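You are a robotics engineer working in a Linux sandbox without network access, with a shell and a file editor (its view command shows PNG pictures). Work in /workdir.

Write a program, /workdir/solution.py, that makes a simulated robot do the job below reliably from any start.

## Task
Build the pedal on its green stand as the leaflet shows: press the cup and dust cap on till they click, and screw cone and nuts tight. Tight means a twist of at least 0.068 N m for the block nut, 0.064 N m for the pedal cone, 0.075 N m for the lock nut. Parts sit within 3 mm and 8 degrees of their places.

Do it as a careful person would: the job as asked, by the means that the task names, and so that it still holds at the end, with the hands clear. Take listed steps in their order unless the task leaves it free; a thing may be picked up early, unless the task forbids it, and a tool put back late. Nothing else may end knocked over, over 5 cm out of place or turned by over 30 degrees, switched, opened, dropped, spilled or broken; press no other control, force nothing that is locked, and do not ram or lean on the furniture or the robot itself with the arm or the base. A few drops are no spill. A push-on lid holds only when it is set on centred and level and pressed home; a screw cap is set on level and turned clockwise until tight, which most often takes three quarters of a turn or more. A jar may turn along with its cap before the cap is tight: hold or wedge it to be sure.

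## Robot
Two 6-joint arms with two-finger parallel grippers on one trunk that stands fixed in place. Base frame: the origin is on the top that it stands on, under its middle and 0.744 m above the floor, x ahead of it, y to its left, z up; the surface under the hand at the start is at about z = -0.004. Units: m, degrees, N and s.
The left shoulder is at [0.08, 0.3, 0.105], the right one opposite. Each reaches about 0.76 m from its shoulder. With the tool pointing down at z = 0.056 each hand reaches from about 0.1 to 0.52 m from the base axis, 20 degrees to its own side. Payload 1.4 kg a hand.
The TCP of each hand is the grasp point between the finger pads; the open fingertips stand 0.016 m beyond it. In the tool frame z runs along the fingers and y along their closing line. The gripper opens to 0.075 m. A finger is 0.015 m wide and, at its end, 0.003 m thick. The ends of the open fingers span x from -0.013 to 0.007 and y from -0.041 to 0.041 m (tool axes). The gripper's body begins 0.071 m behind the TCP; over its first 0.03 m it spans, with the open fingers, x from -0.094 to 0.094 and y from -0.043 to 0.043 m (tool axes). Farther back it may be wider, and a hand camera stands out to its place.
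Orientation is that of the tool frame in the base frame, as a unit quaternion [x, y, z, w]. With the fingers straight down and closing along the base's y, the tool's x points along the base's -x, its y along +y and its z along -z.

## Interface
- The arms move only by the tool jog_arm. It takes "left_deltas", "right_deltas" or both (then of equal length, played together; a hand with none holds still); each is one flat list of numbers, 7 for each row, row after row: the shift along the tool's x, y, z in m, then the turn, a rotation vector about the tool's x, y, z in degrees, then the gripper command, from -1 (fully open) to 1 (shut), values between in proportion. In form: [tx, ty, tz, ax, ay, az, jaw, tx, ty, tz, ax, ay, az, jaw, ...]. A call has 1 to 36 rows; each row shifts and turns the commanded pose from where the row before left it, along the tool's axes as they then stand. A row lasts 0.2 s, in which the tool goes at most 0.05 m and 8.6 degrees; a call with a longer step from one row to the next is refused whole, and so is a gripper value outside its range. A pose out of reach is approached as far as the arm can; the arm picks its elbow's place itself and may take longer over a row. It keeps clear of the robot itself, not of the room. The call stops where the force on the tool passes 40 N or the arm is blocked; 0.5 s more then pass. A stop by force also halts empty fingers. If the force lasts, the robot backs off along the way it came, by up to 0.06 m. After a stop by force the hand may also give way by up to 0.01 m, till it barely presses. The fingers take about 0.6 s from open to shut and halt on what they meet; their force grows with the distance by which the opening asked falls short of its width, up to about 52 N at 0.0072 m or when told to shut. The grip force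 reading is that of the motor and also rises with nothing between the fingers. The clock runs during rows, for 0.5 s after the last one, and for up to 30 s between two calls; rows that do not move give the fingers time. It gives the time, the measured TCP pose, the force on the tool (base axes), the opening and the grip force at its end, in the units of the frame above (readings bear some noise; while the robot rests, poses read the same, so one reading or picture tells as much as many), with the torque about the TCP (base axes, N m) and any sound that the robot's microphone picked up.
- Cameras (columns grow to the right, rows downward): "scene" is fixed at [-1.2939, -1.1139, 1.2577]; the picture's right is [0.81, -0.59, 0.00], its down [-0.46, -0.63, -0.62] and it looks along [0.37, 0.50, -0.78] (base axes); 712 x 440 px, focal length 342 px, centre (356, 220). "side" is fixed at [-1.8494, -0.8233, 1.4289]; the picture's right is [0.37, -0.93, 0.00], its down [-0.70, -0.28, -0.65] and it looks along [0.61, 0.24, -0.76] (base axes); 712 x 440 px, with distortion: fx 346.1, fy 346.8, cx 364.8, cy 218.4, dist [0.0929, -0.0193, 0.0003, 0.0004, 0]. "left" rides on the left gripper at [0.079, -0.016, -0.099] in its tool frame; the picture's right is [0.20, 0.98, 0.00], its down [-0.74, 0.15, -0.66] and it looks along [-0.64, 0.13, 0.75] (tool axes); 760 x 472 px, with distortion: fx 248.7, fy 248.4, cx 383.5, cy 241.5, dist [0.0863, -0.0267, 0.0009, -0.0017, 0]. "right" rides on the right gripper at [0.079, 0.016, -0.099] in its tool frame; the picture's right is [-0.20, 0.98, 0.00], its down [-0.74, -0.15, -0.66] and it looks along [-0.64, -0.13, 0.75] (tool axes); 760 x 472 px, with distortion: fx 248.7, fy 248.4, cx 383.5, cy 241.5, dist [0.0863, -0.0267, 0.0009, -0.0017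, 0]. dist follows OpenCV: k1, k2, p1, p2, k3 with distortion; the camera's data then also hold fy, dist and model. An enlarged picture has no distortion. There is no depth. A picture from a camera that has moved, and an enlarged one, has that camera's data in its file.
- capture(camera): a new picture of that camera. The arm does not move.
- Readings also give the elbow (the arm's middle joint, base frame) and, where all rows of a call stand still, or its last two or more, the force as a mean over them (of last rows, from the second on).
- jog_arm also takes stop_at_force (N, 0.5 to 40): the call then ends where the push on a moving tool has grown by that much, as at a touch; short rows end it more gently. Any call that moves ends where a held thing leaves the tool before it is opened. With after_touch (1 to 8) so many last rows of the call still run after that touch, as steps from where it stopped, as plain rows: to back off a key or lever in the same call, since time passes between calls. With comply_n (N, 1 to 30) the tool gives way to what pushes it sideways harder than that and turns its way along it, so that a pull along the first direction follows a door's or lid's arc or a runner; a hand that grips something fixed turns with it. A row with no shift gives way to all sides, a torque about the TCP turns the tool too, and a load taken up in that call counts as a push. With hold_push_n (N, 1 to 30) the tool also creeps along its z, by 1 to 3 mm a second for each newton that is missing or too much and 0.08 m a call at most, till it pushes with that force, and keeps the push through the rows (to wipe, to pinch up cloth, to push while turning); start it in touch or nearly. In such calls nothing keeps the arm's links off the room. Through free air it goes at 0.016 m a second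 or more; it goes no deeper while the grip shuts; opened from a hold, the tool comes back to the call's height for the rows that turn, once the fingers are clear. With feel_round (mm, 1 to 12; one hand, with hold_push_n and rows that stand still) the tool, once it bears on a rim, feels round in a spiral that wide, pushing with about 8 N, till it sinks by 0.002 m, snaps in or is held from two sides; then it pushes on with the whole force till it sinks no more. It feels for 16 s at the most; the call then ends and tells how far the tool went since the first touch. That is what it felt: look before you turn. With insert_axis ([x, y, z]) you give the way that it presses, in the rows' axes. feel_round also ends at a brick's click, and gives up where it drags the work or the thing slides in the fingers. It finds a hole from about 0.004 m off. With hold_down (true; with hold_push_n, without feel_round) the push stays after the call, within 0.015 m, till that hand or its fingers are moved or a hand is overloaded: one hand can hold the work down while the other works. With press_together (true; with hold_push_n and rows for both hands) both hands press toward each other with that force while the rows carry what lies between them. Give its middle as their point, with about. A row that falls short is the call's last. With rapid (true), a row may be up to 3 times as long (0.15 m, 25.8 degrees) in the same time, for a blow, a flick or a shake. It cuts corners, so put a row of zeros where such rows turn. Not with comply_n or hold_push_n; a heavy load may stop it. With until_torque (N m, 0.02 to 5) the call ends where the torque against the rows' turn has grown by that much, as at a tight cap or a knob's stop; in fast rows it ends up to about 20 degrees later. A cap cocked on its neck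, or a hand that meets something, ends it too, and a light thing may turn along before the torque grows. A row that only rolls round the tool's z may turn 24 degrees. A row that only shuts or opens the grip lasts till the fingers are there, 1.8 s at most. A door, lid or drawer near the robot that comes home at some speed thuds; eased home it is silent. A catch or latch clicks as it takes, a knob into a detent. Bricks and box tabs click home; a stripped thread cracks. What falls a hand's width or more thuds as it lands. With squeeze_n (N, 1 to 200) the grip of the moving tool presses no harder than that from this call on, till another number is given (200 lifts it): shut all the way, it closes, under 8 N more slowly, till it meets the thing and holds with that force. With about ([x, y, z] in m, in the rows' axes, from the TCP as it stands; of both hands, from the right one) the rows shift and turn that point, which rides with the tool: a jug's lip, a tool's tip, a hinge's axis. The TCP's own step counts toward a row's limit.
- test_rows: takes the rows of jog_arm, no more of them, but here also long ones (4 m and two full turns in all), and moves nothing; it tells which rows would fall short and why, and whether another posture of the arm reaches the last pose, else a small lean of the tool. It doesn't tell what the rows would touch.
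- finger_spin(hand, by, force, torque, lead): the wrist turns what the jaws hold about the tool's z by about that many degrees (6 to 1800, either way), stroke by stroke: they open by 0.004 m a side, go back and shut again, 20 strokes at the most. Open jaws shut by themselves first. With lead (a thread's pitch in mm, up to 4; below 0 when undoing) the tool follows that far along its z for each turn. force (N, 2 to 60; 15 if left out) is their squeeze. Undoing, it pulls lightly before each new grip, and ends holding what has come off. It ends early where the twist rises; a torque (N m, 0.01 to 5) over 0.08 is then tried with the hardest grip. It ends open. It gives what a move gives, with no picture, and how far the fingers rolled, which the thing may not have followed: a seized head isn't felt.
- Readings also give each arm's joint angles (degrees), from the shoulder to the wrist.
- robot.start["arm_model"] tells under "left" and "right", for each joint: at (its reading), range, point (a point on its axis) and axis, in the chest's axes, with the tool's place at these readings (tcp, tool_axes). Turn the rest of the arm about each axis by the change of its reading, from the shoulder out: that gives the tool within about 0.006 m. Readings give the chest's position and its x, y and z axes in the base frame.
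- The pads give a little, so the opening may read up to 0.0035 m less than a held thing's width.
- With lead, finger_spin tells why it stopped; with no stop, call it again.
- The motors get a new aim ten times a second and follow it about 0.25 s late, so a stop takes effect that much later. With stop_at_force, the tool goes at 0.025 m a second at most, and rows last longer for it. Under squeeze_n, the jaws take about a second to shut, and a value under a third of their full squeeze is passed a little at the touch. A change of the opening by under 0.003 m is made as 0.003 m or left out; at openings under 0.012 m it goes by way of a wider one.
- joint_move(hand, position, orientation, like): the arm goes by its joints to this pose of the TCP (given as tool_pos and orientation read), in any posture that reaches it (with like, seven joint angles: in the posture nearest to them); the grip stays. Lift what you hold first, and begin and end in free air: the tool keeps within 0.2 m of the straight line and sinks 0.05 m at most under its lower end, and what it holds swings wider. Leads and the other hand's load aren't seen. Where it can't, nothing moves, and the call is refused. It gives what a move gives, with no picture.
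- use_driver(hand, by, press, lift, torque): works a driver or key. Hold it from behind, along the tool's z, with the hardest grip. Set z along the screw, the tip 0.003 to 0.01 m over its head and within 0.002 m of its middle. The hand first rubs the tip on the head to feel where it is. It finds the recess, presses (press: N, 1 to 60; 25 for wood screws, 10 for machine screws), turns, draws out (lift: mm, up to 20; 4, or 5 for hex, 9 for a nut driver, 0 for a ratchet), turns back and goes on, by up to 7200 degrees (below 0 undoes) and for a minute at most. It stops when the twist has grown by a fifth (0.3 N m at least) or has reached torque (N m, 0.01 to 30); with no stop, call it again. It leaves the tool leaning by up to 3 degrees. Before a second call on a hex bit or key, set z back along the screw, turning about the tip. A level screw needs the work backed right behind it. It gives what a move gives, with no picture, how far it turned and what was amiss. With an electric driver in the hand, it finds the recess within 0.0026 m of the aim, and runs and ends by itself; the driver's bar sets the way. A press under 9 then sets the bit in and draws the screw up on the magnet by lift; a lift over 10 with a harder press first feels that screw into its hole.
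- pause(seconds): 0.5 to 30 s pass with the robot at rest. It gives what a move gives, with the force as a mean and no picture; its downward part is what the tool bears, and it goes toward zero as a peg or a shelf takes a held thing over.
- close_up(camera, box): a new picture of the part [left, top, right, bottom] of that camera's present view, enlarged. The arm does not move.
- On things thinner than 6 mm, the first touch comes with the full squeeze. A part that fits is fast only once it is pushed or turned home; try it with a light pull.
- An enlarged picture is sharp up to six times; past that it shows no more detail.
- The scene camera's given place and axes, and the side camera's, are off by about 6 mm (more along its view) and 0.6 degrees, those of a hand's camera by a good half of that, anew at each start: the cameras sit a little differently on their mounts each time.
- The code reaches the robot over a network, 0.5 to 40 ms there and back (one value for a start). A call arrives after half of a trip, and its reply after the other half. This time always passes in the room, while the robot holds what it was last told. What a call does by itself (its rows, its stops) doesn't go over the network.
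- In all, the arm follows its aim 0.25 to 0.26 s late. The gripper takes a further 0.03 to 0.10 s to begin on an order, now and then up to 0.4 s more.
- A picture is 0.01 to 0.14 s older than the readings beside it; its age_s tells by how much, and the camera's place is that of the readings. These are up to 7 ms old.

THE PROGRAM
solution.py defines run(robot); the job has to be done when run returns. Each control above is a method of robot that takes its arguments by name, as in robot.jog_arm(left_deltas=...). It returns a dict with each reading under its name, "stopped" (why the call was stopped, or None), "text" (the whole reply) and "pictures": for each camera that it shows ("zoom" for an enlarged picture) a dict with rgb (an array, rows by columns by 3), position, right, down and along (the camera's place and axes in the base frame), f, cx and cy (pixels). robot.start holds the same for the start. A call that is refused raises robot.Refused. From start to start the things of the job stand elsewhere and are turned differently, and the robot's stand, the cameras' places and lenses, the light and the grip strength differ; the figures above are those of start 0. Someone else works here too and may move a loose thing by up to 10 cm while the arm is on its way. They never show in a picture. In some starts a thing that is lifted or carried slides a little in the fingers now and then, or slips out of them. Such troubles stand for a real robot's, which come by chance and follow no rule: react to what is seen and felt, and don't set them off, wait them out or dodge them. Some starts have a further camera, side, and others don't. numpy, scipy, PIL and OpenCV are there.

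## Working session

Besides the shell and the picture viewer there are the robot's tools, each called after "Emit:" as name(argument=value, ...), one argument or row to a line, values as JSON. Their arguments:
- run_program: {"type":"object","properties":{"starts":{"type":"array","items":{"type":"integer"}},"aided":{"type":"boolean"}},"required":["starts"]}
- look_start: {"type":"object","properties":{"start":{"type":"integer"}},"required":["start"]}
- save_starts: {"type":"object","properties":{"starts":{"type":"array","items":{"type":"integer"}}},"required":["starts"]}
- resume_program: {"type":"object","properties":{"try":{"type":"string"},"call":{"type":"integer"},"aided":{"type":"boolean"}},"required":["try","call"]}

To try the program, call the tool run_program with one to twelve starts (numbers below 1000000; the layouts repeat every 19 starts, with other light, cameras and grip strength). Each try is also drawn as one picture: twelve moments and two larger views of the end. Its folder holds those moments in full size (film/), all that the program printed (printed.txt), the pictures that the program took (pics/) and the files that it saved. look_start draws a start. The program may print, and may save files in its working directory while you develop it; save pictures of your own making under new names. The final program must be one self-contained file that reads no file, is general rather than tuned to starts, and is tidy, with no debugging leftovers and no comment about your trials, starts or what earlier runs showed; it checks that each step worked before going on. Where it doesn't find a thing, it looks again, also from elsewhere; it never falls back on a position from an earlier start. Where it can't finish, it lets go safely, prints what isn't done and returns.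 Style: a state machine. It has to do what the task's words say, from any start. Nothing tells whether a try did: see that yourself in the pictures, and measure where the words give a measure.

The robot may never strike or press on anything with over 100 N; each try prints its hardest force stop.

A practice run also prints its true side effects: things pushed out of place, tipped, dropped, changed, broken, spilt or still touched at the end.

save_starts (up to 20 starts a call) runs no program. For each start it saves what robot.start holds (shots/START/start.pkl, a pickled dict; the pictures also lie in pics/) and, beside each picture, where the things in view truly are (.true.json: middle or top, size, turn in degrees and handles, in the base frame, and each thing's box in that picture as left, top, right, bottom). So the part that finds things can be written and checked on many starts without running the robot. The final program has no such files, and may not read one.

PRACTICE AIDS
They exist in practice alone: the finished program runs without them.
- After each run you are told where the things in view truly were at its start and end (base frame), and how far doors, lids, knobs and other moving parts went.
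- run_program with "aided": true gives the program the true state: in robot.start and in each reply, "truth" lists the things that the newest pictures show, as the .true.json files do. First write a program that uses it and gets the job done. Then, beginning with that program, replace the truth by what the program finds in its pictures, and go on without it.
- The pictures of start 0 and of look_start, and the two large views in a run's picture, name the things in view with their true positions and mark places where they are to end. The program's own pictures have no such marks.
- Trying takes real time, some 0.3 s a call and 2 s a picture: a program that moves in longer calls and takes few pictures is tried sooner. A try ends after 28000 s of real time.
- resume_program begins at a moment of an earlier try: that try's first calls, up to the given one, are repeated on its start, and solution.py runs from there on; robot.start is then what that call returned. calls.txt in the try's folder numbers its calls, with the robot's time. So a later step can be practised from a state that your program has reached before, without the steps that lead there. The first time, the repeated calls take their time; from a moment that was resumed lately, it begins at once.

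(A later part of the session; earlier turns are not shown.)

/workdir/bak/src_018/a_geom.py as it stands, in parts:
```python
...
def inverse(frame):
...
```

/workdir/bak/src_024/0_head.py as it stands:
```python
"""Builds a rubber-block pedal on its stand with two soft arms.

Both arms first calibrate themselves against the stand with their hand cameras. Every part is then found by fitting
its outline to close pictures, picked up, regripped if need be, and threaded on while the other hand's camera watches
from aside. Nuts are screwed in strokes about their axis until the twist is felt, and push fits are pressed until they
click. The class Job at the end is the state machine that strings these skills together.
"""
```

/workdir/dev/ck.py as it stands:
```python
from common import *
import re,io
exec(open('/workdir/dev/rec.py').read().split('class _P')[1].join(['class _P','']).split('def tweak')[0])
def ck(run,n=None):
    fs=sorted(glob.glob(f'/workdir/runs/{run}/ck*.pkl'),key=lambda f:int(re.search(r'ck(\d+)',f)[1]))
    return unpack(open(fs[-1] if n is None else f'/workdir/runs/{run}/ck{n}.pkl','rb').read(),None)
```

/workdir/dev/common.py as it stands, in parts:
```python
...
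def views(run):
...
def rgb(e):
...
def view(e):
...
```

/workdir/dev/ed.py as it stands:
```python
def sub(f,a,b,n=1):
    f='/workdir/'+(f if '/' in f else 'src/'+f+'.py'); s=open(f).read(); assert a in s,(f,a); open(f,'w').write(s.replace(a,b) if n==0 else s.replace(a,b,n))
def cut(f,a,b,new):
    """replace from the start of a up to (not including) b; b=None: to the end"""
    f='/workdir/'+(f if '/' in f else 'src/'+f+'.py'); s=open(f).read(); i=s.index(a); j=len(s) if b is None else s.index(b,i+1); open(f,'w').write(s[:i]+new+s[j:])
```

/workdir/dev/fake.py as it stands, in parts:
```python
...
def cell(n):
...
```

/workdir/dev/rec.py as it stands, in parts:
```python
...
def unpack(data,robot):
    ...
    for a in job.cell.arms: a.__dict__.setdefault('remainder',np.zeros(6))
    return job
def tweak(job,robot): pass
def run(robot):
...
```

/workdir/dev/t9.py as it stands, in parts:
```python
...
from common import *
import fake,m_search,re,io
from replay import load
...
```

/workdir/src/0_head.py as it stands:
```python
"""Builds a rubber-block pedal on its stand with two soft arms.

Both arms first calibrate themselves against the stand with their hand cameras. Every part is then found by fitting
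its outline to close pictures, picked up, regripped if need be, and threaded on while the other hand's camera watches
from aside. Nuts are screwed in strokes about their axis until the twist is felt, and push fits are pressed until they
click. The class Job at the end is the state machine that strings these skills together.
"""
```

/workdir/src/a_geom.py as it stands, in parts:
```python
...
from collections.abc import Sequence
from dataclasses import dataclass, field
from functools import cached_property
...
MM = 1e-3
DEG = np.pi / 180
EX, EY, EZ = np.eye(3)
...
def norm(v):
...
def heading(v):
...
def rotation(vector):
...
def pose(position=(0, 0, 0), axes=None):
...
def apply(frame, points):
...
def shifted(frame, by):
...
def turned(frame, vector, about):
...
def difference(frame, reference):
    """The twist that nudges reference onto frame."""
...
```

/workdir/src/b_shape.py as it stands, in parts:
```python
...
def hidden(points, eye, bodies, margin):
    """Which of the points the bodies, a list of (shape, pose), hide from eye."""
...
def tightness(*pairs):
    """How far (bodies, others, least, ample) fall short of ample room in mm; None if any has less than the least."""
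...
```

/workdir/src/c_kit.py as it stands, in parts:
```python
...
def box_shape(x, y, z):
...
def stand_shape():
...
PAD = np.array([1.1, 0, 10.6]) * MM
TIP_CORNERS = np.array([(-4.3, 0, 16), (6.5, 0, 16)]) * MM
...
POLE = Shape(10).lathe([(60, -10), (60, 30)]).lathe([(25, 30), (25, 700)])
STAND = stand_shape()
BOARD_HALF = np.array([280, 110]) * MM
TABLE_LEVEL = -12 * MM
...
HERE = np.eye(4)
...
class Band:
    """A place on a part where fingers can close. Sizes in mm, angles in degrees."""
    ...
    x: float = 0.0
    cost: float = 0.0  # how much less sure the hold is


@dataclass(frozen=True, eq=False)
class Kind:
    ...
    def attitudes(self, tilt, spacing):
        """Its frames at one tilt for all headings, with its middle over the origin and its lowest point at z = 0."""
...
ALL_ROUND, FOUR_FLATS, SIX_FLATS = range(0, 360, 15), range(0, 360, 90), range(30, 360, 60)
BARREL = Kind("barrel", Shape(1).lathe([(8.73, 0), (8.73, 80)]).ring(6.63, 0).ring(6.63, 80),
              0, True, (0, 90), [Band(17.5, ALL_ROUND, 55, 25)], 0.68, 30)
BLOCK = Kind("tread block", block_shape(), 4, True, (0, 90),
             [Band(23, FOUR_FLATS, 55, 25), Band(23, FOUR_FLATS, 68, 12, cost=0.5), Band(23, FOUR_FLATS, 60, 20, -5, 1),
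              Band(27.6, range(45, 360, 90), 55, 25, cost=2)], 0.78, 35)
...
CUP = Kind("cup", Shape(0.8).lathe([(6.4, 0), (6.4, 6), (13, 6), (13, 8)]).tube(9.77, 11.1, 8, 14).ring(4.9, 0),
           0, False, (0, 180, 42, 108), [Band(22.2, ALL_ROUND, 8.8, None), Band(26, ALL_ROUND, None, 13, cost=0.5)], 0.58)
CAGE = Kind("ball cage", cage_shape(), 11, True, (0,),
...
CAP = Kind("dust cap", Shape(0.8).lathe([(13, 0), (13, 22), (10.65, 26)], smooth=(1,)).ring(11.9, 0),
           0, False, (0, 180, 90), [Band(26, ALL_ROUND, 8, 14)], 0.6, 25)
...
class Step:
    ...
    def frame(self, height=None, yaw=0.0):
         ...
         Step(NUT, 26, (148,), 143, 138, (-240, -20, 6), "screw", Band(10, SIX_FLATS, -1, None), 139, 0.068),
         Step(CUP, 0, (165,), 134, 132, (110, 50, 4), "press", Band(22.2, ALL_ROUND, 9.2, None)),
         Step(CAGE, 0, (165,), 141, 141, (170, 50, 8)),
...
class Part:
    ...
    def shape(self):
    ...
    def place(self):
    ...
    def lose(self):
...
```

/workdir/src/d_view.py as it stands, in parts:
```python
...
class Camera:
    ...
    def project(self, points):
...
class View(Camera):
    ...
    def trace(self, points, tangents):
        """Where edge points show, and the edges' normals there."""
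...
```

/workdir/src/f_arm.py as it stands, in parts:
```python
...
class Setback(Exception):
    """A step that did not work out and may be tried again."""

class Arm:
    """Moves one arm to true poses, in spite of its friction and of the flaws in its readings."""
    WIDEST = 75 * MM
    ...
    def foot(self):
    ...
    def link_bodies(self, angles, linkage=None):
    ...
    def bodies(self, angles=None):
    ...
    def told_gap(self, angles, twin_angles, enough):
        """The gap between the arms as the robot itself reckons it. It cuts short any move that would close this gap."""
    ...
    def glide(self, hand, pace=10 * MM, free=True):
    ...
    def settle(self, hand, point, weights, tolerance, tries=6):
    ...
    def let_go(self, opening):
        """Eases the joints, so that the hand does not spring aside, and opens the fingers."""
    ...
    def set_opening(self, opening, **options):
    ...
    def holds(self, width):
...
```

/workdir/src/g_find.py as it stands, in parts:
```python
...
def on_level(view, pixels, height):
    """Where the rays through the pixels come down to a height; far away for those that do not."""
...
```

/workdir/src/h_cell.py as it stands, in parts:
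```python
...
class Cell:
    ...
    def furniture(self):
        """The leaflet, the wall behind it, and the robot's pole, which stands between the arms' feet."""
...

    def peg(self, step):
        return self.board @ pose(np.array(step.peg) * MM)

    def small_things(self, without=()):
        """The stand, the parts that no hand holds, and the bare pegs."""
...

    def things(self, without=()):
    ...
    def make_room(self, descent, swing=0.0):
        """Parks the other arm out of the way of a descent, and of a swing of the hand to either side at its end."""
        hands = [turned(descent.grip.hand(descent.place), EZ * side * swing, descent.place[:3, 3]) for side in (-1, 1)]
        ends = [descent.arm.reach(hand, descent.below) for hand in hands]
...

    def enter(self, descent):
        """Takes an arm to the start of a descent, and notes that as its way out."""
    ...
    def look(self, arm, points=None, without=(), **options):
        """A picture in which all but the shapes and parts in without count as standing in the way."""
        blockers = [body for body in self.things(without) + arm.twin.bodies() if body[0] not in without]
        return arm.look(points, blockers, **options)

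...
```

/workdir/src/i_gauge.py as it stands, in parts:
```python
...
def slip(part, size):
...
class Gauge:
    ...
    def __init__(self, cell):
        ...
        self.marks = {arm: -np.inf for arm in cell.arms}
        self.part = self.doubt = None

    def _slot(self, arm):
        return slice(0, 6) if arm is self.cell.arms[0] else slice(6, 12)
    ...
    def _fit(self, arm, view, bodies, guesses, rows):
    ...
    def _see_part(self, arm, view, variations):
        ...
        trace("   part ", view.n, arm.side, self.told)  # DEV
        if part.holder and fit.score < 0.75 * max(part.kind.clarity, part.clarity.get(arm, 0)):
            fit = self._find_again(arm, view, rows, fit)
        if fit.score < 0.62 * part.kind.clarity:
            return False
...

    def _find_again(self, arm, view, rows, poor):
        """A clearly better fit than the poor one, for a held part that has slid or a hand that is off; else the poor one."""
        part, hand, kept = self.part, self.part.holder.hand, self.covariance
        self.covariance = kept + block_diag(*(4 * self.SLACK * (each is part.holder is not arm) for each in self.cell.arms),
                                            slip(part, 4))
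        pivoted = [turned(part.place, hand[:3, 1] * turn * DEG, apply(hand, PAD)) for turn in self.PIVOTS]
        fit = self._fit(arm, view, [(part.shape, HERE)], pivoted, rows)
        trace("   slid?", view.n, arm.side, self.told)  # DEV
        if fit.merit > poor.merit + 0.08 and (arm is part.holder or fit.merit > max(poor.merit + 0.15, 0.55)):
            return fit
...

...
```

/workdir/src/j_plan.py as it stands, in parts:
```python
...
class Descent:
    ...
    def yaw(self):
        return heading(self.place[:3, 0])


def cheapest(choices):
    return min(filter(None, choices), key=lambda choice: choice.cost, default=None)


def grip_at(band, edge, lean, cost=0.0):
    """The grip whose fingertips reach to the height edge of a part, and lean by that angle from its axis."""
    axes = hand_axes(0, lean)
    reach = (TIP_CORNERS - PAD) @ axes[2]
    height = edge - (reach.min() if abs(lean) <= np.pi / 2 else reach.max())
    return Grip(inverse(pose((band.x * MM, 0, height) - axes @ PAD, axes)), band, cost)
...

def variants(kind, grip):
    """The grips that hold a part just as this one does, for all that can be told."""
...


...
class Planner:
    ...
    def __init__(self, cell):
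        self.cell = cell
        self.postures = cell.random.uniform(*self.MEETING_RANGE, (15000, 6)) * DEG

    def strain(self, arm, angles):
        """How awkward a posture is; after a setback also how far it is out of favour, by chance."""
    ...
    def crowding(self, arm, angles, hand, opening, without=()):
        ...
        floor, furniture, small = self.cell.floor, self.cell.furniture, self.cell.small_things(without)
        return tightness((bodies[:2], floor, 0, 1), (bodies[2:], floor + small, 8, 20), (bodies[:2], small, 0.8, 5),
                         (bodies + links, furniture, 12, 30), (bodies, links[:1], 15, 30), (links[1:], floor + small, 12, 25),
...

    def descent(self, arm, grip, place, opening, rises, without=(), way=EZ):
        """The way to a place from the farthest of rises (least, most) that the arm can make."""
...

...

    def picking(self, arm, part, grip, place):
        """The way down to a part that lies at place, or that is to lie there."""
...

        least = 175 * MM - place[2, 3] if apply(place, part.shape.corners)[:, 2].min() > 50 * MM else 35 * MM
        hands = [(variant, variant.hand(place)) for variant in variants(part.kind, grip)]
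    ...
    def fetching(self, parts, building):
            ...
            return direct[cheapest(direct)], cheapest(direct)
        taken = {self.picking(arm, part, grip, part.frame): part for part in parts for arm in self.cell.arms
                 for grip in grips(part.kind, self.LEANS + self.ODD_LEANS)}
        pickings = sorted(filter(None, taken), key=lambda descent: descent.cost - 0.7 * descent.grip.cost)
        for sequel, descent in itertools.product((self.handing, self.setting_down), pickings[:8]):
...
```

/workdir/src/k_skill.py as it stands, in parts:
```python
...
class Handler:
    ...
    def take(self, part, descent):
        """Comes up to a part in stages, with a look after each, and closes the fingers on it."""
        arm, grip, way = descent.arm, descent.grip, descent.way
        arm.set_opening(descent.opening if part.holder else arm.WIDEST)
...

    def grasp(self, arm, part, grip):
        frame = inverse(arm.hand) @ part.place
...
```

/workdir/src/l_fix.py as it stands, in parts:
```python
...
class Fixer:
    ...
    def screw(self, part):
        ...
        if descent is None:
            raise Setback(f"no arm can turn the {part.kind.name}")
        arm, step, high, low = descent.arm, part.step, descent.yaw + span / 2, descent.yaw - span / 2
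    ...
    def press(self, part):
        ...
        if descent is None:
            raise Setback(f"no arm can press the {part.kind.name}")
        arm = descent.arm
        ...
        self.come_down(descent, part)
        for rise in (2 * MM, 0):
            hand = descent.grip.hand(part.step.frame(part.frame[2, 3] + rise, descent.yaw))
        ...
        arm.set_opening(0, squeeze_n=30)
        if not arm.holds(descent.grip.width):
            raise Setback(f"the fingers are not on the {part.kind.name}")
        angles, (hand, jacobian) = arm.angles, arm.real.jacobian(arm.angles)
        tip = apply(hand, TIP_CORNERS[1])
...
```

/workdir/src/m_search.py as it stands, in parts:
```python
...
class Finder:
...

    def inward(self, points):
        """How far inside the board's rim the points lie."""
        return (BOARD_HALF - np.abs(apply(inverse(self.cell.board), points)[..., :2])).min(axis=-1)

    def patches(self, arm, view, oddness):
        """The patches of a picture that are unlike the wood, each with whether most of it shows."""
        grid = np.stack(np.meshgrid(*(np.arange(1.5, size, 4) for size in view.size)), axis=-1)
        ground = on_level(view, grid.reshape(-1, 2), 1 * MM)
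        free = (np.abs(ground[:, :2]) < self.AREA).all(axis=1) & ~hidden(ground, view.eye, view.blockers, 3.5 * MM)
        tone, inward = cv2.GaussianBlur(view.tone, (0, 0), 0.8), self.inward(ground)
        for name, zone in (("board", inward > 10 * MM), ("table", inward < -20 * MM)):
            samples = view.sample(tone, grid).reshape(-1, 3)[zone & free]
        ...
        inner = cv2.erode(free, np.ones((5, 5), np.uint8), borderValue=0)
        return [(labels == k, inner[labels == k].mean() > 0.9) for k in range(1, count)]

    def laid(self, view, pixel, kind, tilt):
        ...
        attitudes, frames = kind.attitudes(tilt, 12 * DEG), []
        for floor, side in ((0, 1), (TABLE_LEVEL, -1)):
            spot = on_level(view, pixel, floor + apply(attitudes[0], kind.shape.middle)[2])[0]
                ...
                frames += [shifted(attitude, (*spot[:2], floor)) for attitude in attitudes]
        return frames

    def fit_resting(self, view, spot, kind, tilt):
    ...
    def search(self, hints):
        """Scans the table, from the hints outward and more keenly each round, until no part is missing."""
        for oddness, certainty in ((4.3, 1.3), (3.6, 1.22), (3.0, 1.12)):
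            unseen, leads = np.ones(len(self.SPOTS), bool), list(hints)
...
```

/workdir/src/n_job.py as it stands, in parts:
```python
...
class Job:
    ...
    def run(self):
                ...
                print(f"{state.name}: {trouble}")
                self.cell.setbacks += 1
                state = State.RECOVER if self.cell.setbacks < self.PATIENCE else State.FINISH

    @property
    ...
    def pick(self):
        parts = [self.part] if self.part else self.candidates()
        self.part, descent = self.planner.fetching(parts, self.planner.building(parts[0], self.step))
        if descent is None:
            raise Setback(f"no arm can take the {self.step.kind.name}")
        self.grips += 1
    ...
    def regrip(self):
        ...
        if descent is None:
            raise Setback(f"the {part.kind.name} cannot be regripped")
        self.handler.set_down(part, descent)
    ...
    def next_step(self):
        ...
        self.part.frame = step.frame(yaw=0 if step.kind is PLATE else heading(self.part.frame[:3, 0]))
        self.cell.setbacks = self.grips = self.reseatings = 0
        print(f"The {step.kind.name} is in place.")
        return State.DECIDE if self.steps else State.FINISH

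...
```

View /workdir/pics/m.png

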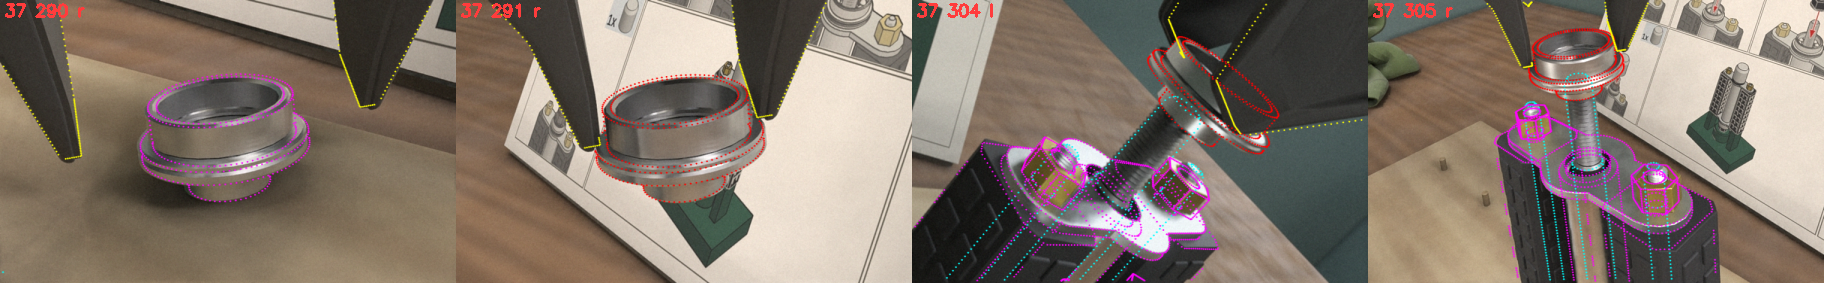

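```bash
cd /workdir/dev
python3 - <<'E'
from ed import *
# gauge
sub('i_gauge','''        self.part = self.doubt = None
''','''        self.part = self.doubt = None
        self.firm = False  # whether the holder's own camera last saw the part sit where it should
''')
sub('i_gauge','''        if part.holder and fit.score < 0.75 * max(part.kind.clarity, part.clarity.get(arm, 0)):
            fit = self._find_again(arm, view, rows, fit)
''','''        wanted = 0.75 * max(part.kind.clarity, part.clarity.get(arm, 0))
        if part.holder and fit.score < wanted:
            fit = self._find_again(arm, view, rows, fit)
        if arm is part.holder:
            self.firm = fit.score >= 0.85 * wanted
''')
cut('i_gauge','''        part, hand, kept = self.part''','''        trace("   slid?"''','''        part, hand, kept = self.part, self.part.holder.hand, self.covariance
        firm = self.firm and arm is not part.holder
        blind = part.holder if arm is not part.holder and part.kind in (BARREL, BLOCK) else None  # the part hides the stand
        self.covariance = kept + block_diag(*(4 * self.SLACK * (each is blind) for each in self.cell.arms), slip(part, 1 if firm else 3))
        pivoted = [turned(part.place, hand[:3, 1] * turn * DEG, apply(hand, PAD)) for turn in ([0] if firm else self.PIVOTS)]
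        fit = self._fit(arm, view, [(part.shape, HERE)], pivoted, rows)
''')
# kit
sub('c_kit','Band(22.2, ALL_ROUND, 8.8, None)','Band(22.2, ALL_ROUND, 10, None)')
sub('c_kit','Band(22.2, ALL_ROUND, 9.2, None)','Band(22.2, ALL_ROUND, 10.4, None)')
sub('l_fix','if not arm.holds(descent.grip.width):','if descent.grip.width and not -4 * MM < arm.width - descent.grip.width < 0.5 * MM:')
# round parts
sub('j_plan','''        return heading(self.place[:3, 0])

''','''        return heading(self.place[:3, 0])

    @property
    def hand(self):
        return self.grip.hand(self.place)

    def hand_at(self, place):
        """The hand's pose for a part that is really at place. It does not follow a round part's turn about its axis."""
        hand, axis = self.grip.hand(place), place[:3, 2] * (self.grip.band.turns == ALL_ROUND)
        return turned(hand, axis * (difference(self.hand, hand)[3:] @ axis), place[:3, 3])

''')
for f in ('h_cell','j_plan','k_skill','l_fix'): sub(f,'descent.grip.hand(descent.place)','descent.hand',0)
sub('k_skill','difference(descent.grip.hand(part.place), descent.hand)','difference(descent.hand_at(part.place), descent.hand)')
cut('k_skill','''        arm, grip, way = descent.arm''','''    def grasp(''','''        arm, way = descent.arm, descent.way
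        arm.set_opening(descent.opening if part.holder else arm.WIDEST)
        self.cell.enter(descent)
        self.gauge.loosen(arm, 3 if part.holder else 0)
        clear = (apply(descent.place, part.shape.corners) @ way).max() - (apply(descent.hand, TIP_CORNERS) @ way).min()
        for gap, tolerance in ((clear + 8 * MM, 2 * MM), (2 * MM, 1.5 * MM)):
            self.keep_track(part, descent)
            arm.set_opening(descent.opening)
            goal = descent.hand_at(part.place)
            goal = shifted(goal, min(gap, (arm.hand - goal)[:3, 3] @ way) * way)
            arm.glide(goal)
            arm.settle(goal, apply(goal, PAD), AT_PART, tolerance)
        for attempt in range(4):
            self.gauge.inspect(arm, part)
            goal = descent.hand_at(part.place)
            miss = arm.miss(goal, apply(goal, PAD), AT_PART)
            if attempt == 3 or miss < 0.8 * MM:
                break
            arm.settle(goal, apply(goal, PAD), AT_PART, 0.6 * MM)
        if miss > 5 * MM:
            raise Setback(f"the fingers do not get to the {part.kind.name}")
        self.grasp(arm, part, descent.grip)

''')
# finder
cut('m_search','    def inward(self','    def patches(','')
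sub('m_search','self.inward(ground)','self.cell.inward(ground)')
cut('m_search','''        for floor, side in ((0, 1)''','''        return frames
''','''        for floor, least, most in ((0, -10 * MM, np.inf), (TABLE_LEVEL, -np.inf, 0)):
            spot = on_level(view, pixel, floor + apply(attitudes[0], kind.shape.middle)[2])[0]
            if least < self.cell.inward(spot) < most or floor and not frames:
                frames += [shifted(attitude, (*spot[:2], floor)) for attitude in attitudes]
''')
sub('m_search','mean() > 0.9) for k','mean() > 0.72) for k')
sub('m_search','((4.3, 1.3), (3.6, 1.22), (3.0, 1.12))','((4.3, 1.3), (3.6, 1.25), (3.0, 1.19))')
sub('h_cell','''    def small_things(self''','''    def inward(self, points):
        """How far inside the board's rim the points lie."""
        return (BOARD_HALF - np.abs(apply(inverse(self.board), points)[..., :2])).min(axis=-1)

    def ground(self, part):
        """Raises a part that seems to have sunk into the board or the table."""
        corners = apply(part.frame, part.shape.corners)
        sunk = np.where(self.inward(corners) > 6 * MM, 0, TABLE_LEVEL) - corners[:, 2]
        part.frame = shifted(part.frame, max(0.0, sunk.max()) * EZ)

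    def small_things(self''')
E
cat plans.py fake.py | head -70
```

```text
"""plans.py n..: planners alone on the saved layouts"""
from fake import *
def lean(g): return round(np.degrees(np.arctan2(-g.frame[0,2],-g.frame[2,2])))
for n in map(int,sys.argv[1:]):
    c=cell(n); P=Planner(c); out=[]
    for s in STEPS:
        t=time.time(); parts=[p for p in c.parts if p.kind is s.kind and not p.step]; b=P.building(parts[0],s); txt=''
        p,d=P.fetching(parts,b)
        for k in range(4):
            if d is None: txt+='NOPICK'; break
            txt+='%s%d(%.1f)'%(d.arm.side[0],lean(d.grip),d.cost); a=d.arm; g=upright_grip(p.kind,d.grip); p.pass_to(a,g.frame); p.band=g.band
            if P.delivering(p,s): break
            m=P.handing(a,p,grip_of(p),b)
            if m: txt+=' H>'; d=m[1]; continue
            e=P.setting_down(a,p,grip_of(p),b); txt+=' S>' if e else ' s>'; e=e or P.setting_down(a,p,grip_of(p))
            if e is None: txt+='NOSET'; break
            p.pass_to(None,e.place); p,d=P.fetching([p],b)
        else: txt+='LOOP'
        p.pass_to(None,s.frame(s.rest*MM)); p.step=s
        if s.fixing=='screw': d,span=P.turning(p); txt+=' T:'+('NONE' if d is None else '%s%d/%d'%(d.arm.side[0],lean(d.grip),span/DEG+.5))
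        if s.fixing=='press': d=P.pressing(p); txt+=' P:'+('NONE' if d is None else '%s%d'%(d.arm.side[0],lean(d.grip)))
        p.frame=s.frame(); t=time.time()-t; out.append('%s %s%s'%(s.kind.name.split()[-1],txt,' %.0fs'%t if t>15 else ''))
    print(n,' | '.join(out),flush=True)
"""truth of saved starts, and a cell without a robot for planner tests"""
from common import *
import json,glob
class R:
    Refused=ValueError
    def __init__(s,n): s.start=pickle.load(open(f'/workdir/shots/{n}/start.pkl','rb'))
def truth(n):
    out=[]
    for f in sorted(glob.glob(f'/workdir/shots/{n}/pics/*.true.json')):
        for t in json.load(open(f))['things']:
            if not any(u['name']==t['name'] and u['centre']==t['centre'] for u in out): out.append(t)
    return out
NAMES={'barrel':'chrome barrel','cup':'pedal cup','cone':'pedal cone','washer':'copper washer'}
KINDS=list(dict.fromkeys(s.kind for s in STEPS))
def layout(n):
    """base in the board frame, leaflet, part frames in the order of STEPS"""
    th=truth(n); by={t['name']:t for t in th}; base=inverse(truthpose(by['pedal stand'])); F={}
    for k in KINDS:
        T=[t for t in th if t['name']==NAMES.get(k.name,k.name)] if k in(BLOCK,CUP,CAP) else []; st=[s for s in STEPS if s.kind is k]
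        for s,t in zip(st,T):
            R=base[:3,:3]@rotation(EZ*t['yaw']*DEG)@rotation(EX*t['tilt']*DEG)
            f=pose(apply(base,t['centre'])-R@k.shape.middle,R); low=apply(f,k.shape.corners)[:,2].min()
            F[s]=shifted(f,EZ*(min((0,-.012,.004),key=lambda z:abs(z-low)+(z>0)*.002)-low))
        for s in st[len(T):]: F[s]=pose(np.array(s.peg)*MM)
    return base,base@truthpose(by['leaflet']),[F[s] for s in STEPS]
def cell(n):
    c=Cell(R(n)); base,leaflet,F=layout(n); c.backdrop=[(LEAFLET,leaflet),(WALL,HERE)]
    for p,f in zip(c.parts,F): p.frame,p.doubt=f,spread(.002,.01)
    for a in c.arms:
        a.real=a.drawn=a.told.bent(np.zeros((7,6)),base); a.angles=a.PARKED; a.adrift=False
        def drive(path,free=True,a=a): a.angles=path[-1]
        a.drive=drive
    return c
```

```bash
cd /workdir/dev; python3 - <<'E'
from ed import *
sub('f_arm','''class Arm:
''','''class Impasse(Setback):
    """A step for which no plan was found."""


class Arm:
''')
sub('j_plan','''        self.postures = cell.random.uniform(*self.MEETING_RANGE, (15000, 6)) * DEG
''','''        self.postures = cell.random.uniform(*self.MEETING_RANGE, (15000, 6)) * DEG
        self.daring = False  # whether plans may use up most of that room
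''')
cut('j_plan','''        return tightness((bodies[:2], floor, 0, 1)''','''    def descent(''','''        least = 2.5 if self.daring else 8
        return tightness((bodies[:2], floor, 0, 1), (bodies[:2], small, 0.8, 5), (bodies[:2], furniture, least / 2, 12),
                         (bodies[2:], floor + small, least, 20), (bodies[2:] + links, furniture, least + 4, 30),
                         (bodies, links[:1], 15, 30), (links[1:], floor + small, least + 4, 25),
                         (bodies + links[1:], arm.twin.link_bodies(arm.PARKED)[:1], 30, 70))

''')
sub('j_plan','''                 for grip in grips(part.kind, self.LEANS + self.ODD_LEANS)}''','''                 for grip in grips(part.kind, range(-178, 181, 2) if self.daring else self.LEANS + self.ODD_LEANS)}''')
sub('l_fix','raise Setback(f"no arm can turn','raise Impasse(f"no arm can turn')
sub('l_fix','raise Setback(f"no arm can press','raise Impasse(f"no arm can press')
cut('l_fix','''        for rise in (2 * MM, 0):''','''        angles, (hand, jacobian)''','''        for attempt, rise in enumerate(np.array([2, 0, 1, 2]) * MM):
            hand = descent.grip.hand(part.step.frame(part.frame[2, 3] + rise, descent.yaw))
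            arm.settle(hand, apply(hand, PAD), AT_PART, 0.7 * MM)
            self.gauge.measure(part, [arm])
            if attempt:
                arm.set_opening(0, squeeze_n=30)
                if abs(arm.width - descent.grip.width + 1.5 * MM) < 2 * MM:
                    break
                arm.let_go(descent.opening)
        else:
            raise Setback(f"the fingers are not on the {part.kind.name}")
''')
sub('n_job','''                self.cell.setbacks += 1
''','''                self.cell.setbacks += 1
                self.planner.daring |= isinstance(trouble, Impasse)
''')
sub('n_job','''            raise Setback(f"no arm can take the {self.step.kind.name}")''','''            for part in parts:
                if not part.step:
                    part.lose()
            raise Impasse(f"no arm can take the {self.step.kind.name}")''')
sub('n_job','''        self.part, descent = self.planner.fetching(''','''        for part in parts:
            self.cell.ground(part)
        self.part, descent = self.planner.fetching(''')
sub('n_job','raise Setback(f"the {part.kind.name} cannot be regripped")','raise Impasse(f"the {part.kind.name} cannot be regripped")')
sub('n_job','''        self.cell.setbacks = self.grips = self.reseatings = 0
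''','''        self.cell.setbacks = self.grips = self.reseatings = 0
        self.planner.daring = False
''')
sub('dev/rec.py',"    return job\n","    job.planner.__dict__.setdefault('daring',False); job.handler.gauge.__dict__.setdefault('firm',False)\n    return job\n")
E
python3 build.py rec; cat > q5.py <<'E'
from ck import *
import fake,time
np.set_printoptions(precision=0,suppress=True,linewidth=170)
for s in (51,34,33):
    j=ck(f'024_start{s}'); P=j.planner; ps=j.candidates()
    for p in ps: j.cell.ground(p)
    for P.daring in (False,True):
        t=time.time(); p,d=P.fetching(ps,P.building(ps[0],j.step)); print(s,P.daring,d and (d.arm.side,d.below/DEG,round(d.cost,1)),round(time.time()-t))
        if d: break
for s in (19,20,24,25,26,30,33,34,37):
    f=sorted(int(re.search(r'ck(\d+)',f)[1]) for f in glob.glob(f'/workdir/runs/024_start{s}/ck*.pkl'))
    for c in (fake.cell(s%19),ck(f'024_start{s}',f[1]).cell):
        print(s,*[a.foot[:2]/MM for a in c.arms],'|',*[np.r_[apply(p.frame,p.shape.middle)[:2]/MM,np.arccos(np.clip(p.frame[2,2],-1,1))/DEG] for p in c.parts if p.kind in (BLOCK,CUP,CAP)])
E
PYTHONPATH=.:$PYTHONPATH python3 q5.py | sed -E 's/\.( |\])/\1/g; s/ +/ /g'
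```

```text
51 False ('right', array([ 47., 17., 109., 17., 95., 10]), np.float64(0.8)) 4
34 False ('left', array([ 39., 29., 95., 31., 108., 29]), np.float64(1.5)) 14
33 False None 8
33 True None 13
19 [ 53 -357] [506 37] | [-190 19 0] [-245 129 0] [11 69 0] [319 76 90]
19 [ 52 -354] [506 30] | [-193 18 0] [-249 129 0] [11 72 0] [319 75 90]
20 [ 62 -345] [508 56] | [ 63 -87 0] [-318 -77 0] [ 15 102 0] [330 -18 0]
20 [ 55 -334] [505 62] | [-320 -79 0] [ 64 -88 0] [ 11 100 1] [336 -17 1]
24 [ 2 -367] [494 -23] | [-143 91 0] [-323 67 0] [-38 109 0] [273 -17 0]
24 [ -1 -357] [492 -23] | [-143 91 0] [-324 65 1] [-37 111 1] [273 -15 0]
25 [-212 -332] [ 386 -279] | [-83 -17 0] [-237 -170 90] [89 92 0] [277 -13 0]
25 [-213 -356] [ 387 -278] | [-82 -16 0] [-239 -166 96] [89 95 1] [279 -15 1]
26 [ -30 -329] [479 -11] | [-40 -98 0] [-261 74 0] [72 90 0] [230 -40 0]
26 [ -30 -328] [471 -5] | [-260 80 0] [-39 -97 1] [74 95 1] [353 -92 91]
30 [-242 -299] [ 356 -247] | [-12 -79 0] [-313 22 0] [52 93 0] [318 122 180]
30 [ 120 -328] [500 140] | [-318 21 0] [-13 -80 0] [ 52 101 1] [321 121 180]
33 [ 127 -325] [488 154] | [ 49 -82 0] [-223 163 90] [110 50 0] [230 -40 0]
33 [ 125 -319] [501 150] | [ 49 -82 1] [-224 162 89] [ 92 105 1] [226 132 89]
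34 [ -9 -309] [482 35] | [-116 97 0] [-223 -126 0] [ -8 139 180] [289 146 90]
34 [ -9 -315] [479 37] | [-118 98 0] [-224 -126 0] [-11 141 179] [293 148 91]
37 [-255 -338] [ 339 -254] | [ 2 -88 0] [-322 -20 0] [49 81 0] [227 4 0]
37 [-252 -329] [ 335 -237] | [ 1 -88 1] [-325 -23 0] [48 83 1] [228 6 0]
```

```bash
cd /workdir/dev; python3 - <<'E'
from ed import *
sub('j_plan','''    cost: float
    way: np.ndarray
''','''    cost: float
    way: np.ndarray
    skew: float = 0.0  # how far the closing fingers are to swing a lying part round
''')
cut('j_plan','''    def picking(self''','''        least = 175''','''    def picking(self, arm, part, grip, place, skew=0.0):
        """The way down to a part that lies at place, or that is to lie there."""
        def work_out(variant, _):
            for spare in (22, 14, 8):
                opening = min(grip.width + spare * MM + part.kind.height * abs(np.sin(skew)), arm.WIDEST)
                descent = self.descent(arm, variant, place, opening, (least, max(least, 115 * MM)), [part])
                if descent:
                    eye = (descent.hand @ arm.mount)[:3, 3] + 20 * MM * EZ
                    unseen = hidden(apply(place, part.shape.corners), eye, self.cell.things([part])[2:], 0).mean()
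                    return replace(descent, cost=descent.cost + 2 * unseen + (22 - spare) / 20 + 3 * abs(skew), skew=skew)
            return None

        place = skewed(part, place, skew)
''')
sub('j_plan','''def variants(kind''','''def skewed(part, place, skew):
    return turned(place, EZ * skew, apply(place, part.shape.middle))


def variants(kind''')
cut('j_plan','''        taken = {self.picking(''','''        pickings = sorted''','''        leans, skews = (range(-177, 181, 3), (0, -15, 15, -30, 30)) if self.daring else (self.LEANS + self.ODD_LEANS, [0])
        taken = {self.picking(arm, part, grip, part.frame, skew * DEG): part for part in parts for arm in self.cell.arms
                 for grip in grips(part.kind, leans) for skew in (skews if abs(part.frame[2, 2]) < 0.5 else [0])}
''')
sub('k_skill','difference(descent.hand_at(part.place), descent.hand)','difference(descent.hand_at(part), descent.hand)')
sub('k_skill','descent.hand_at(part.place)','descent.hand_at(part)',0)
sub('k_skill','''        self.grasp(arm, part, descent.grip)''','''        part.frame = skewed(part, part.frame, descent.skew)
        self.grasp(arm, part, descent.grip)''')
sub('j_plan','''    def hand_at(self, place):
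        """The hand's pose for a part that is really at place. It does not follow a round part's turn about its axis."""
''','''    def hand_at(self, part):
        """The hand's pose for the part where it is now. It does not follow a round part's turn about its axis."""
        place = skewed(part, part.place, self.skew)
''')
sub('a_geom','import dataclass, field','import dataclass, field, replace')
sub('dev/plans.py',"        p,d=P.fetching(parts,b)\n","        P.daring=False; p,d=P.fetching(parts,b)\n        if d is None: P.daring=True; txt+='!'; p,d=P.fetching(parts,b)\n")
E
python3 build.py rec; sed -i 's/for s in (51,34,33)/for s in (33,)/; /^for s in (19/,$d' q5.py; export PYTHONPATH=.:$PYTHONPATH; (python3 q5.py; timeout 500 python3 plans.py 31) & timeout 550 python3 plans.py 8 55; wait
```

```text
33 False None 8
33 True ('left', array([  8.,  51.,  60.,  34.,  58., -20.]), np.float64(3.9)) 35
8 barrel r60(0.9) | block l60(1.7) | block !NOPICK 27s | plate !NOPICK | nut l42(1.2) T:l45/45 | nut !l48(1.6) T:l36/125 19s | cup l35(0.0) P:l28 | cage l35(0.6) | cone l35(0.0) T:l45/120 | washer l35(0.3) | nut l35(0.1) T:l45/120 | cap l35(0.4) P:l28
31 barrel r42(0.8) | block l60(1.2) | block !NOPICK 20s | plate !r42(1.7) | nut !NOPICK T:r45/35 28s | nut !NOPICK T:r45/120 18s | cup r35(0.1) P:r36 | cage r35(0.6) | cone l50(0.7) T:r45/120 | washer r35(0.3) | nut r35(0.1) T:r45/110 | cap r35(0.7) P:r36
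55 barrel l60(1.1) | block !l-39(4.3) s>NOSET 41s | block !NOPICK 17s | plate !NOPICK | nut l45(1.7) T:l45/40 | nut !l48(2.0) T:l45/85 17s | cup !NOPICK P:l45 | cage !NOPICK 62s | cone l42(0.4) T:l45/75 | washer l42(1.1) | nut l42(0.4) T:l45/80 | cap l50(0.6) P:l36
```

```bash
cd /workdir; grep -h SETBACK runs/024*/log.txt | sed -E 's/^\[[^]]*\] SETBACK //; s/Setback\(//; s/(left|right) //g' | cut -c1-90 | sort | uniq -c | sort -rn; grep -B3 -A1 -n "SETBACK" runs/024_start26/log.txt | grep -A2 -B3 "free way" | cut -c1-170 | grep -v test_rows | head; grep -n "^\[" runs/024_start26/log.txt | awk -F: '$1>1690 && $1<1830' | cut -c1-150
```

```text
     20 PICK 'no arm can take the cup')
     10 PICK 'no arm can take the tread block')
     10 PICK 'no arm can take the dust cap')
      9 PICK 'the ball cage has moved')
      9 FIX 'the fingers are not on the block nut')
      8 PICK 'no arm can take the washer')
      8 FIX 'the fingers are not on the cone')
      8 FIX 'the arm has fallen short')
      7 REGRIP 'the ball cage cannot be regripped')
      3 PUT_ON 'the arm cannot reach')
      3 FIX 'the arm was stopped: stopped in row 4 (hand): the held thing the tool; the commanded 
      2 PUT_ON 'the block nut has slid in the fingers')
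      2 PUT_ON 'the arm was stopped: stopped in row 3 (hand): the held thing the tool; the command
      2 PICK 'the tread block is not where it was')
      2 FIX 'the block nut does not show on the pedal')
      1 REGRIP 'the arm cannot reach')
      1 RECOVER 'the arm has fallen short')
      1 PUT_ON 'the tread block does not slide down')
      1 PUT_ON 'the cup has slid in the fingers')
      1 PUT_ON 'the ball cage has slid in the fingers')
      1 PUT_ON 'the arm has fallen short')
      1 PICK 'the lock nut is not where it was')
      1 PICK 'the fingers missed the washer')
      1 PICK 'the fingers missed the cup')
      1 PICK 'the dust cap is not where it was')
      1 PICK 'the cup has moved')
      1 PICK 'the arm was stopped: stopped in row 7 (hand): the held thing the tool; the commanded
      1 PICK 'the arm has fallen short')
      1 FIX 'the fingers are not on the lock nut')
      1 FIX 'the fingers are not on the dust cap')
      1 FIX 'the cup has not gone home')
      1 FIX 'the arm cannot reach')
      1 CHECK 'the washer is not on the pedal')
1739:[2327 3191s 7911w 368c p566] == NEXT_STEP lock nut
1740:[2327 3191s 7911w 368c p566] == DECIDE dust cap
1741:[2327 3191s 7911w 368c p566] == PICK dust cap
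1745:[2344 3219s 7936w 374c p569] SETBACK PICK Setback('the dust cap is not where it was')
1746:[2344 3219s 7936w 374c p569] == RECOVER dust cap
1747:[2349 3227s 7941w 374c p569] == DECIDE dust cap
1748:[2349 3227s 7941w 374c p569] == FIND dust cap
1791:[2393 3261s 8003w 402c p573] == PICK dust cap
1799:[2423 3305s 8044w 407c p578] == PUT_ON dust cap
```

```bash
cd /workdir/dev; export PYTHONPATH=.:$PYTHONPATH; sed -n '1749,1790p' ../runs/024_start26/log.txt | grep -v test_rows | cut -c1-120; sed -n '1749p;1751p;1763p' ../runs/024_start26/log.txt | grep -o '\[.*'; cat > q6.py <<'E'
from ck import *
np.set_printoptions(precision=0,suppress=True,linewidth=170)
j=ck('024_start26',2349); L,R=j.cell.arms
print(L.angles/DEG,R.angles/DEG,(L.aim-L.angles)/DEG,(R.aim-R.angles)/DEG,L.told_gap(L.angles,R.angles,.2),L.told_gap(L.angles,R.PARKED,.2))
E
python3 q6.py; sed -n '2350,2362p' ../runs/024_start26/calls.txt | tr '\n' ';'; for s in 22 25 33 51 34 28 37; do grep -H -E "SETBACK.*(slide down|tread block is not|missed the cup|cup has moved)" ../runs/024_start$s/log.txt | cut -c9-130; done
```

```text
  visit [ 0.32 -0.16  0.01] None 340
  visit [ 0.28 -0.12  0.01] None 337
  visit [ 0.36 -0.12  0.01] left 334
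  patch 570 [ 406. -132.    8.] []
  patch 571 [303. -89.   8.] ['dust cap90 1.41 (m0.60 e1.00 f0.91 d-0.27)']
  patch 572 [155. -71.   8.] []
  FOUND dust cap [303.43 -83.39  -1.53] [0.54 0.84 0.  ]
[61.5  27.46 76.45 74.33 56.24 87.99]
[61.5  27.46 76.45 74.33 56.24 87.99]
[ 62.82   1.91 103.24  45.37  81.38  93.7 ]
[76. 37. 58. 84. 71. 97.] [ -0. -20.  80.  85.  90.  -0.] [ 0. -1.  2. -1.  1.  0.] [-1.  0.  0. -0. -1. -0.] 0.037424495067241825 0.04977404491935444
2350 3229.6 s test_rows;2351 3231.8 s jog_arm;2352 3232.9 s jog_arm;2353 3233.4 s test_rows;2354 3233.7 s test_rows;2355 3233.9 s test_rows;2356 3234.1 s test_rows;2357 3235.3 s test_rows;2358 3235.9 s test_rows;2359 3236.2 s test_rows;2360 3236.5 s test_rows;2361 3236.9 s test_rows;2362 3238.1 s test_rows;024_start51/log.txt:[371 567s 866w 119c p125] SETBACK PICK Setback('the tread block is not where it was')
024_start34/log.txt:[246 326s 537w 62c p92] SETBACK PICK Setback('the tread block is not where it was')
024_start34/log.txt:[442 557s 972w 93c p143] SETBACK PUT_ON Setback('the tread block does not slide down')
```

```bash
cd /workdir/dev; export PYTHONPATH=.:$PYTHONPATH; cat > q7.py <<'E'
from ck import *
V={e['n']:e for e in views('024_start22')}; out=[]
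c=ck('024_start22').cell; pole=c.furniture[-1][1]
for n in (158,62,65):
    v=view(V[n]); im=v.rgb.copy()
    for a in c.arms:
        f=pose(a.foot*(1,1,0)+(0,0,-.008),pole[:3,:3])
        for x,y in ((40,100),(40,40)):
            cv2.polylines(im,[v.project(apply(f,np.array([(x,y,20),(-x,y,20),(-x,-y,20),(x,-y,20)])*MM)).astype(np.int32)],True,(255,0,0),1) if norm(a.foot-v.eye)<.45 else 0
    out.append(cv2.resize(im[::-1,::-1],None,fx=.5,fy=.5))
cv2.imwrite('/workdir/pics/m.png',np.hstack(out)[...,::-1])
E
python3 q7.py
```

```text
(no output)
```

View /workdir/pics/m.png

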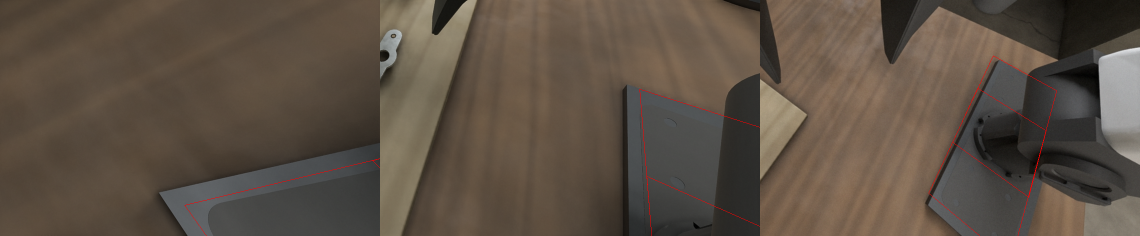

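```bash
cd /workdir/dev; python3 - <<'E'
from ed import *
sub('c_kit','STAND = stand_shape()','PLINTH = box_shape((-52, 52), (-112, 112), (-67, -45))\nSTAND = stand_shape()')
cut('h_cell','''    @property
    def furniture(self):''','''    def peg(''','''    @property
    def trunk_axes(self):
        return rotation(EZ * (heading(self.arms[0].foot - self.arms[1].foot) - np.pi / 2))

    @property
    def furniture(self):
        """The leaflet, the wall behind it, and the robot's pole, which stands between the arms' feet."""
        pole = np.mean([arm.foot - self.trunk_axes @ arm.told.points[0] for arm in self.arms], axis=0)
        return [*self.backdrop, (POLE, pose(pole, self.trunk_axes))]

    @property
    def plinths(self):
        return [(PLINTH, pose(arm.foot, self.trunk_axes)) for arm in self.arms]

''')
sub('h_cell','self.things(without) + arm.twin.bodies() if','self.things(without) + self.plinths + arm.twin.bodies() if')
sub('j_plan','(bodies[2:], floor + small, least, 20)','(bodies[2:], floor + small + self.cell.plinths, least, 20)')
sub('j_plan','''least, 20), (bodies[2:] + links, furniture, least + 4, 30),
                         (bodies, links[:1], 15, 30), (links''','''least, 20), (bodies, links[:1], 15, 30),
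                         (bodies[2:] + links, furniture, least + 4, 30), (links''')
E
python3 build.py rec; python3 - <<'E'
from fake import *
c=cell(0); print(c.arms[0].told.points[0],c.arms[0].foot)
E
cat go; ./go 560 "2 1 0" "14 2 1" 2>&1 | cut -c1-260
```

```text
[0.06 0.3  0.06] [ 0.05 -0.36  0.06]
#!/bin/bash
# go SECONDS "N seed trouble" "N seed trouble": two stand-in runs
export OMP_NUM_THREADS=1 OPENBLAS_NUM_THREADS=1; cd /workdir/dev; T=$1; shift
for a in "$@"; do n=${a%% *}; timeout $T python3 sim.py $a > /tmp/s$n.txt 2>&1 & done; wait
for a in "$@"; do n=${a%% *}; ./st sim$n; tail -1 /tmp/s$n.txt | sed 's/np.float64//g' | cut -c1-500; done
# sim2
barrel  set_u129 find27 pick0 <Impasse(no arm can take the barrel p59> recov3 find19 pick18 put_o32 check0 [202 228s 129w 128c p81]
tread block  pick26 put_o30 check0 [261 284s 144w 143c p101]
tread block  pick39 put_o41 check0 [345 364s 160w 158c p124]
end plate  pick37 put_o0 regri26 put_o45 check0 [459 472s 195w 192c p158]
block nut  pick21 put_o18 check0 fix227 [641 738s 225w 221c p198]
block nut  pick34 put_o23 check0 fix218 [841 1013s 256w 252c p244]
cup  pick33 put_o27 check0 fix!snap 31 [942 1104s 276w 272c p272]
ball cage  pick24 put_o20 check11 [997 1159s 296w 292c p291]
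cone  pick37 put_o21 check0 fix262 [1222 1479s 332w 327c p340]
washer  pick16 put_o19 check0 [1267 1514s 348w 343c p360]
lock nut  pick38 put_o17 check0 fix232 [1473 1801s 382w 376c p405]
dust cap  pick26 put_o32 check0 fix!snap 30 [1569 1889s 405w 399c p435]
 finis11 <END p435> [1579 1900s 405w 399c p435]
clock 1900.1000000002161 wall 405.16288900375366 [('barrel', (55.5), False), ('tread block', (55.5), False), ('tread block', (55.5), False), ('end plate', (135.5), False), ('block nut', (138.0), np.True_), ('block nut', (138.0), np.True_), ('cup', (132.0), Tru
# sim14
barrel  set_u131 find16 pick32 put_o40 check0 [204 219s 59w 59c p72]
tread block  pick24 put_o32 check0 [260 275s 75w 75c p92]
tread block  pick0 <Impasse(no arm can take the tread block p92> recov4 find15 pick39 put_o0 regri{slide tread block}{slide tread block}28 put_o50 check0 [384 411s 152w 150c p126]
end plate  pick21 put_o0 regri28 put_o{moved cup [0.05 0.}60 check0 [495 520s 191w 188c p160]
block nut  pick26 put_o29 check0 fix266 [741 841s 225w 222c p213]
block nut  pick34 put_o{slide block nut}34 check0 fix252 [990 1161s 261w 257c p270]
cup  pick4 <the cup is not where it was p272> recov3 find15 pick39 put_o26 check0 fix!snap 32 [1100 1280s 292w 288c p302]
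ball cage  pick21 put_o30 check9 [1169 1340s 311w 307c p323]
cone  pick32 put_o20 check0 fix273 [1399 1665s 349w 343c p374]
washer  pick17 <the fingers missed the washer p378> recov{fell washer [ 0.11}7 pick18 put_o18 check0 [1464 1725s 370w 364c p396]
lock nut  pick23 put_o18 check0 fix{moved dust cap [0.}283 [1692 2049s 407w 401c p448]
dust cap  pick6 <the dust cap is not where it was p450> recov3 find16 pick22 put_o27 check0 fix26 <the dust cap has not gone home p481> recov8 check0 fix!snap 21 [1821 2178s 441w 434c p489]
 finis11 <END p489> [1831 2189s 442w 435c p489]
clock 2189.4000000001474 wall 441.8395392894745 [('barrel', (55.5), False), ('tread block', (55.5), False), ('tread block', (55.5), False), ('end plate', (135.5), False), ('block nut', (138.0), np.True_), ('block nut', (138.0), np.True_), ('cup', (132.0), True
```

Emit:
save_starts(
  starts=[21,23,29,35,41,47,89,52,53,44,45,49,60,66],
)

```text
shots/21: start.pkl, pics/000_scene.true.json, pics/000_right.true.json, pics/000_left.true.json, pics/000_side.true.json
shots/23: start.pkl, pics/000_scene.true.json, pics/000_right.true.json, pics/000_left.true.json, pics/000_side.true.json
shots/29: start.pkl, pics/000_scene.true.json, pics/000_right.true.json, pics/000_left.true.json, pics/000_side.true.json
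start 35: the simulator could not run this start; take another
start 41: the simulator could not run this start; take another
start 47: the simulator could not run this start; take another
shots/89: start.pkl, pics/000_scene.true.json, pics/000_right.true.json, pics/000_left.true.json, pics/000_side.true.json
shots/52: start.pkl, pics/000_scene.true.json, pics/000_right.true.json, pics/000_left.true.json, pics/000_side.true.json
shots/53: start.pkl, pics/000_scene.true.json, pics/000_right.true.json, pics/000_left.true.json, pics/000_side.true.json
shots/44: start.pkl, pics/000_scene.true.json, pics/000_right.true.json, pics/000_left.true.json, pics/000_side.true.json
shots/45: start.pkl, pics/000_scene.true.json, pics/000_right.true.json, pics/000_left.true.json, pics/000_side.true.json
shots/49: start.pkl, pics/000_scene.true.json, pics/000_right.true.json, pics/000_left.true.json, pics/000_side.true.json
shots/60: start.pkl, pics/000_scene.true.json, pics/000_right.true.json, pics/000_left.true.json, pics/000_side.true.json
shots/66: start.pkl, pics/000_scene.true.json, pics/000_right.true.json, pics/000_left.true.json, pics/000_side.true.json
```

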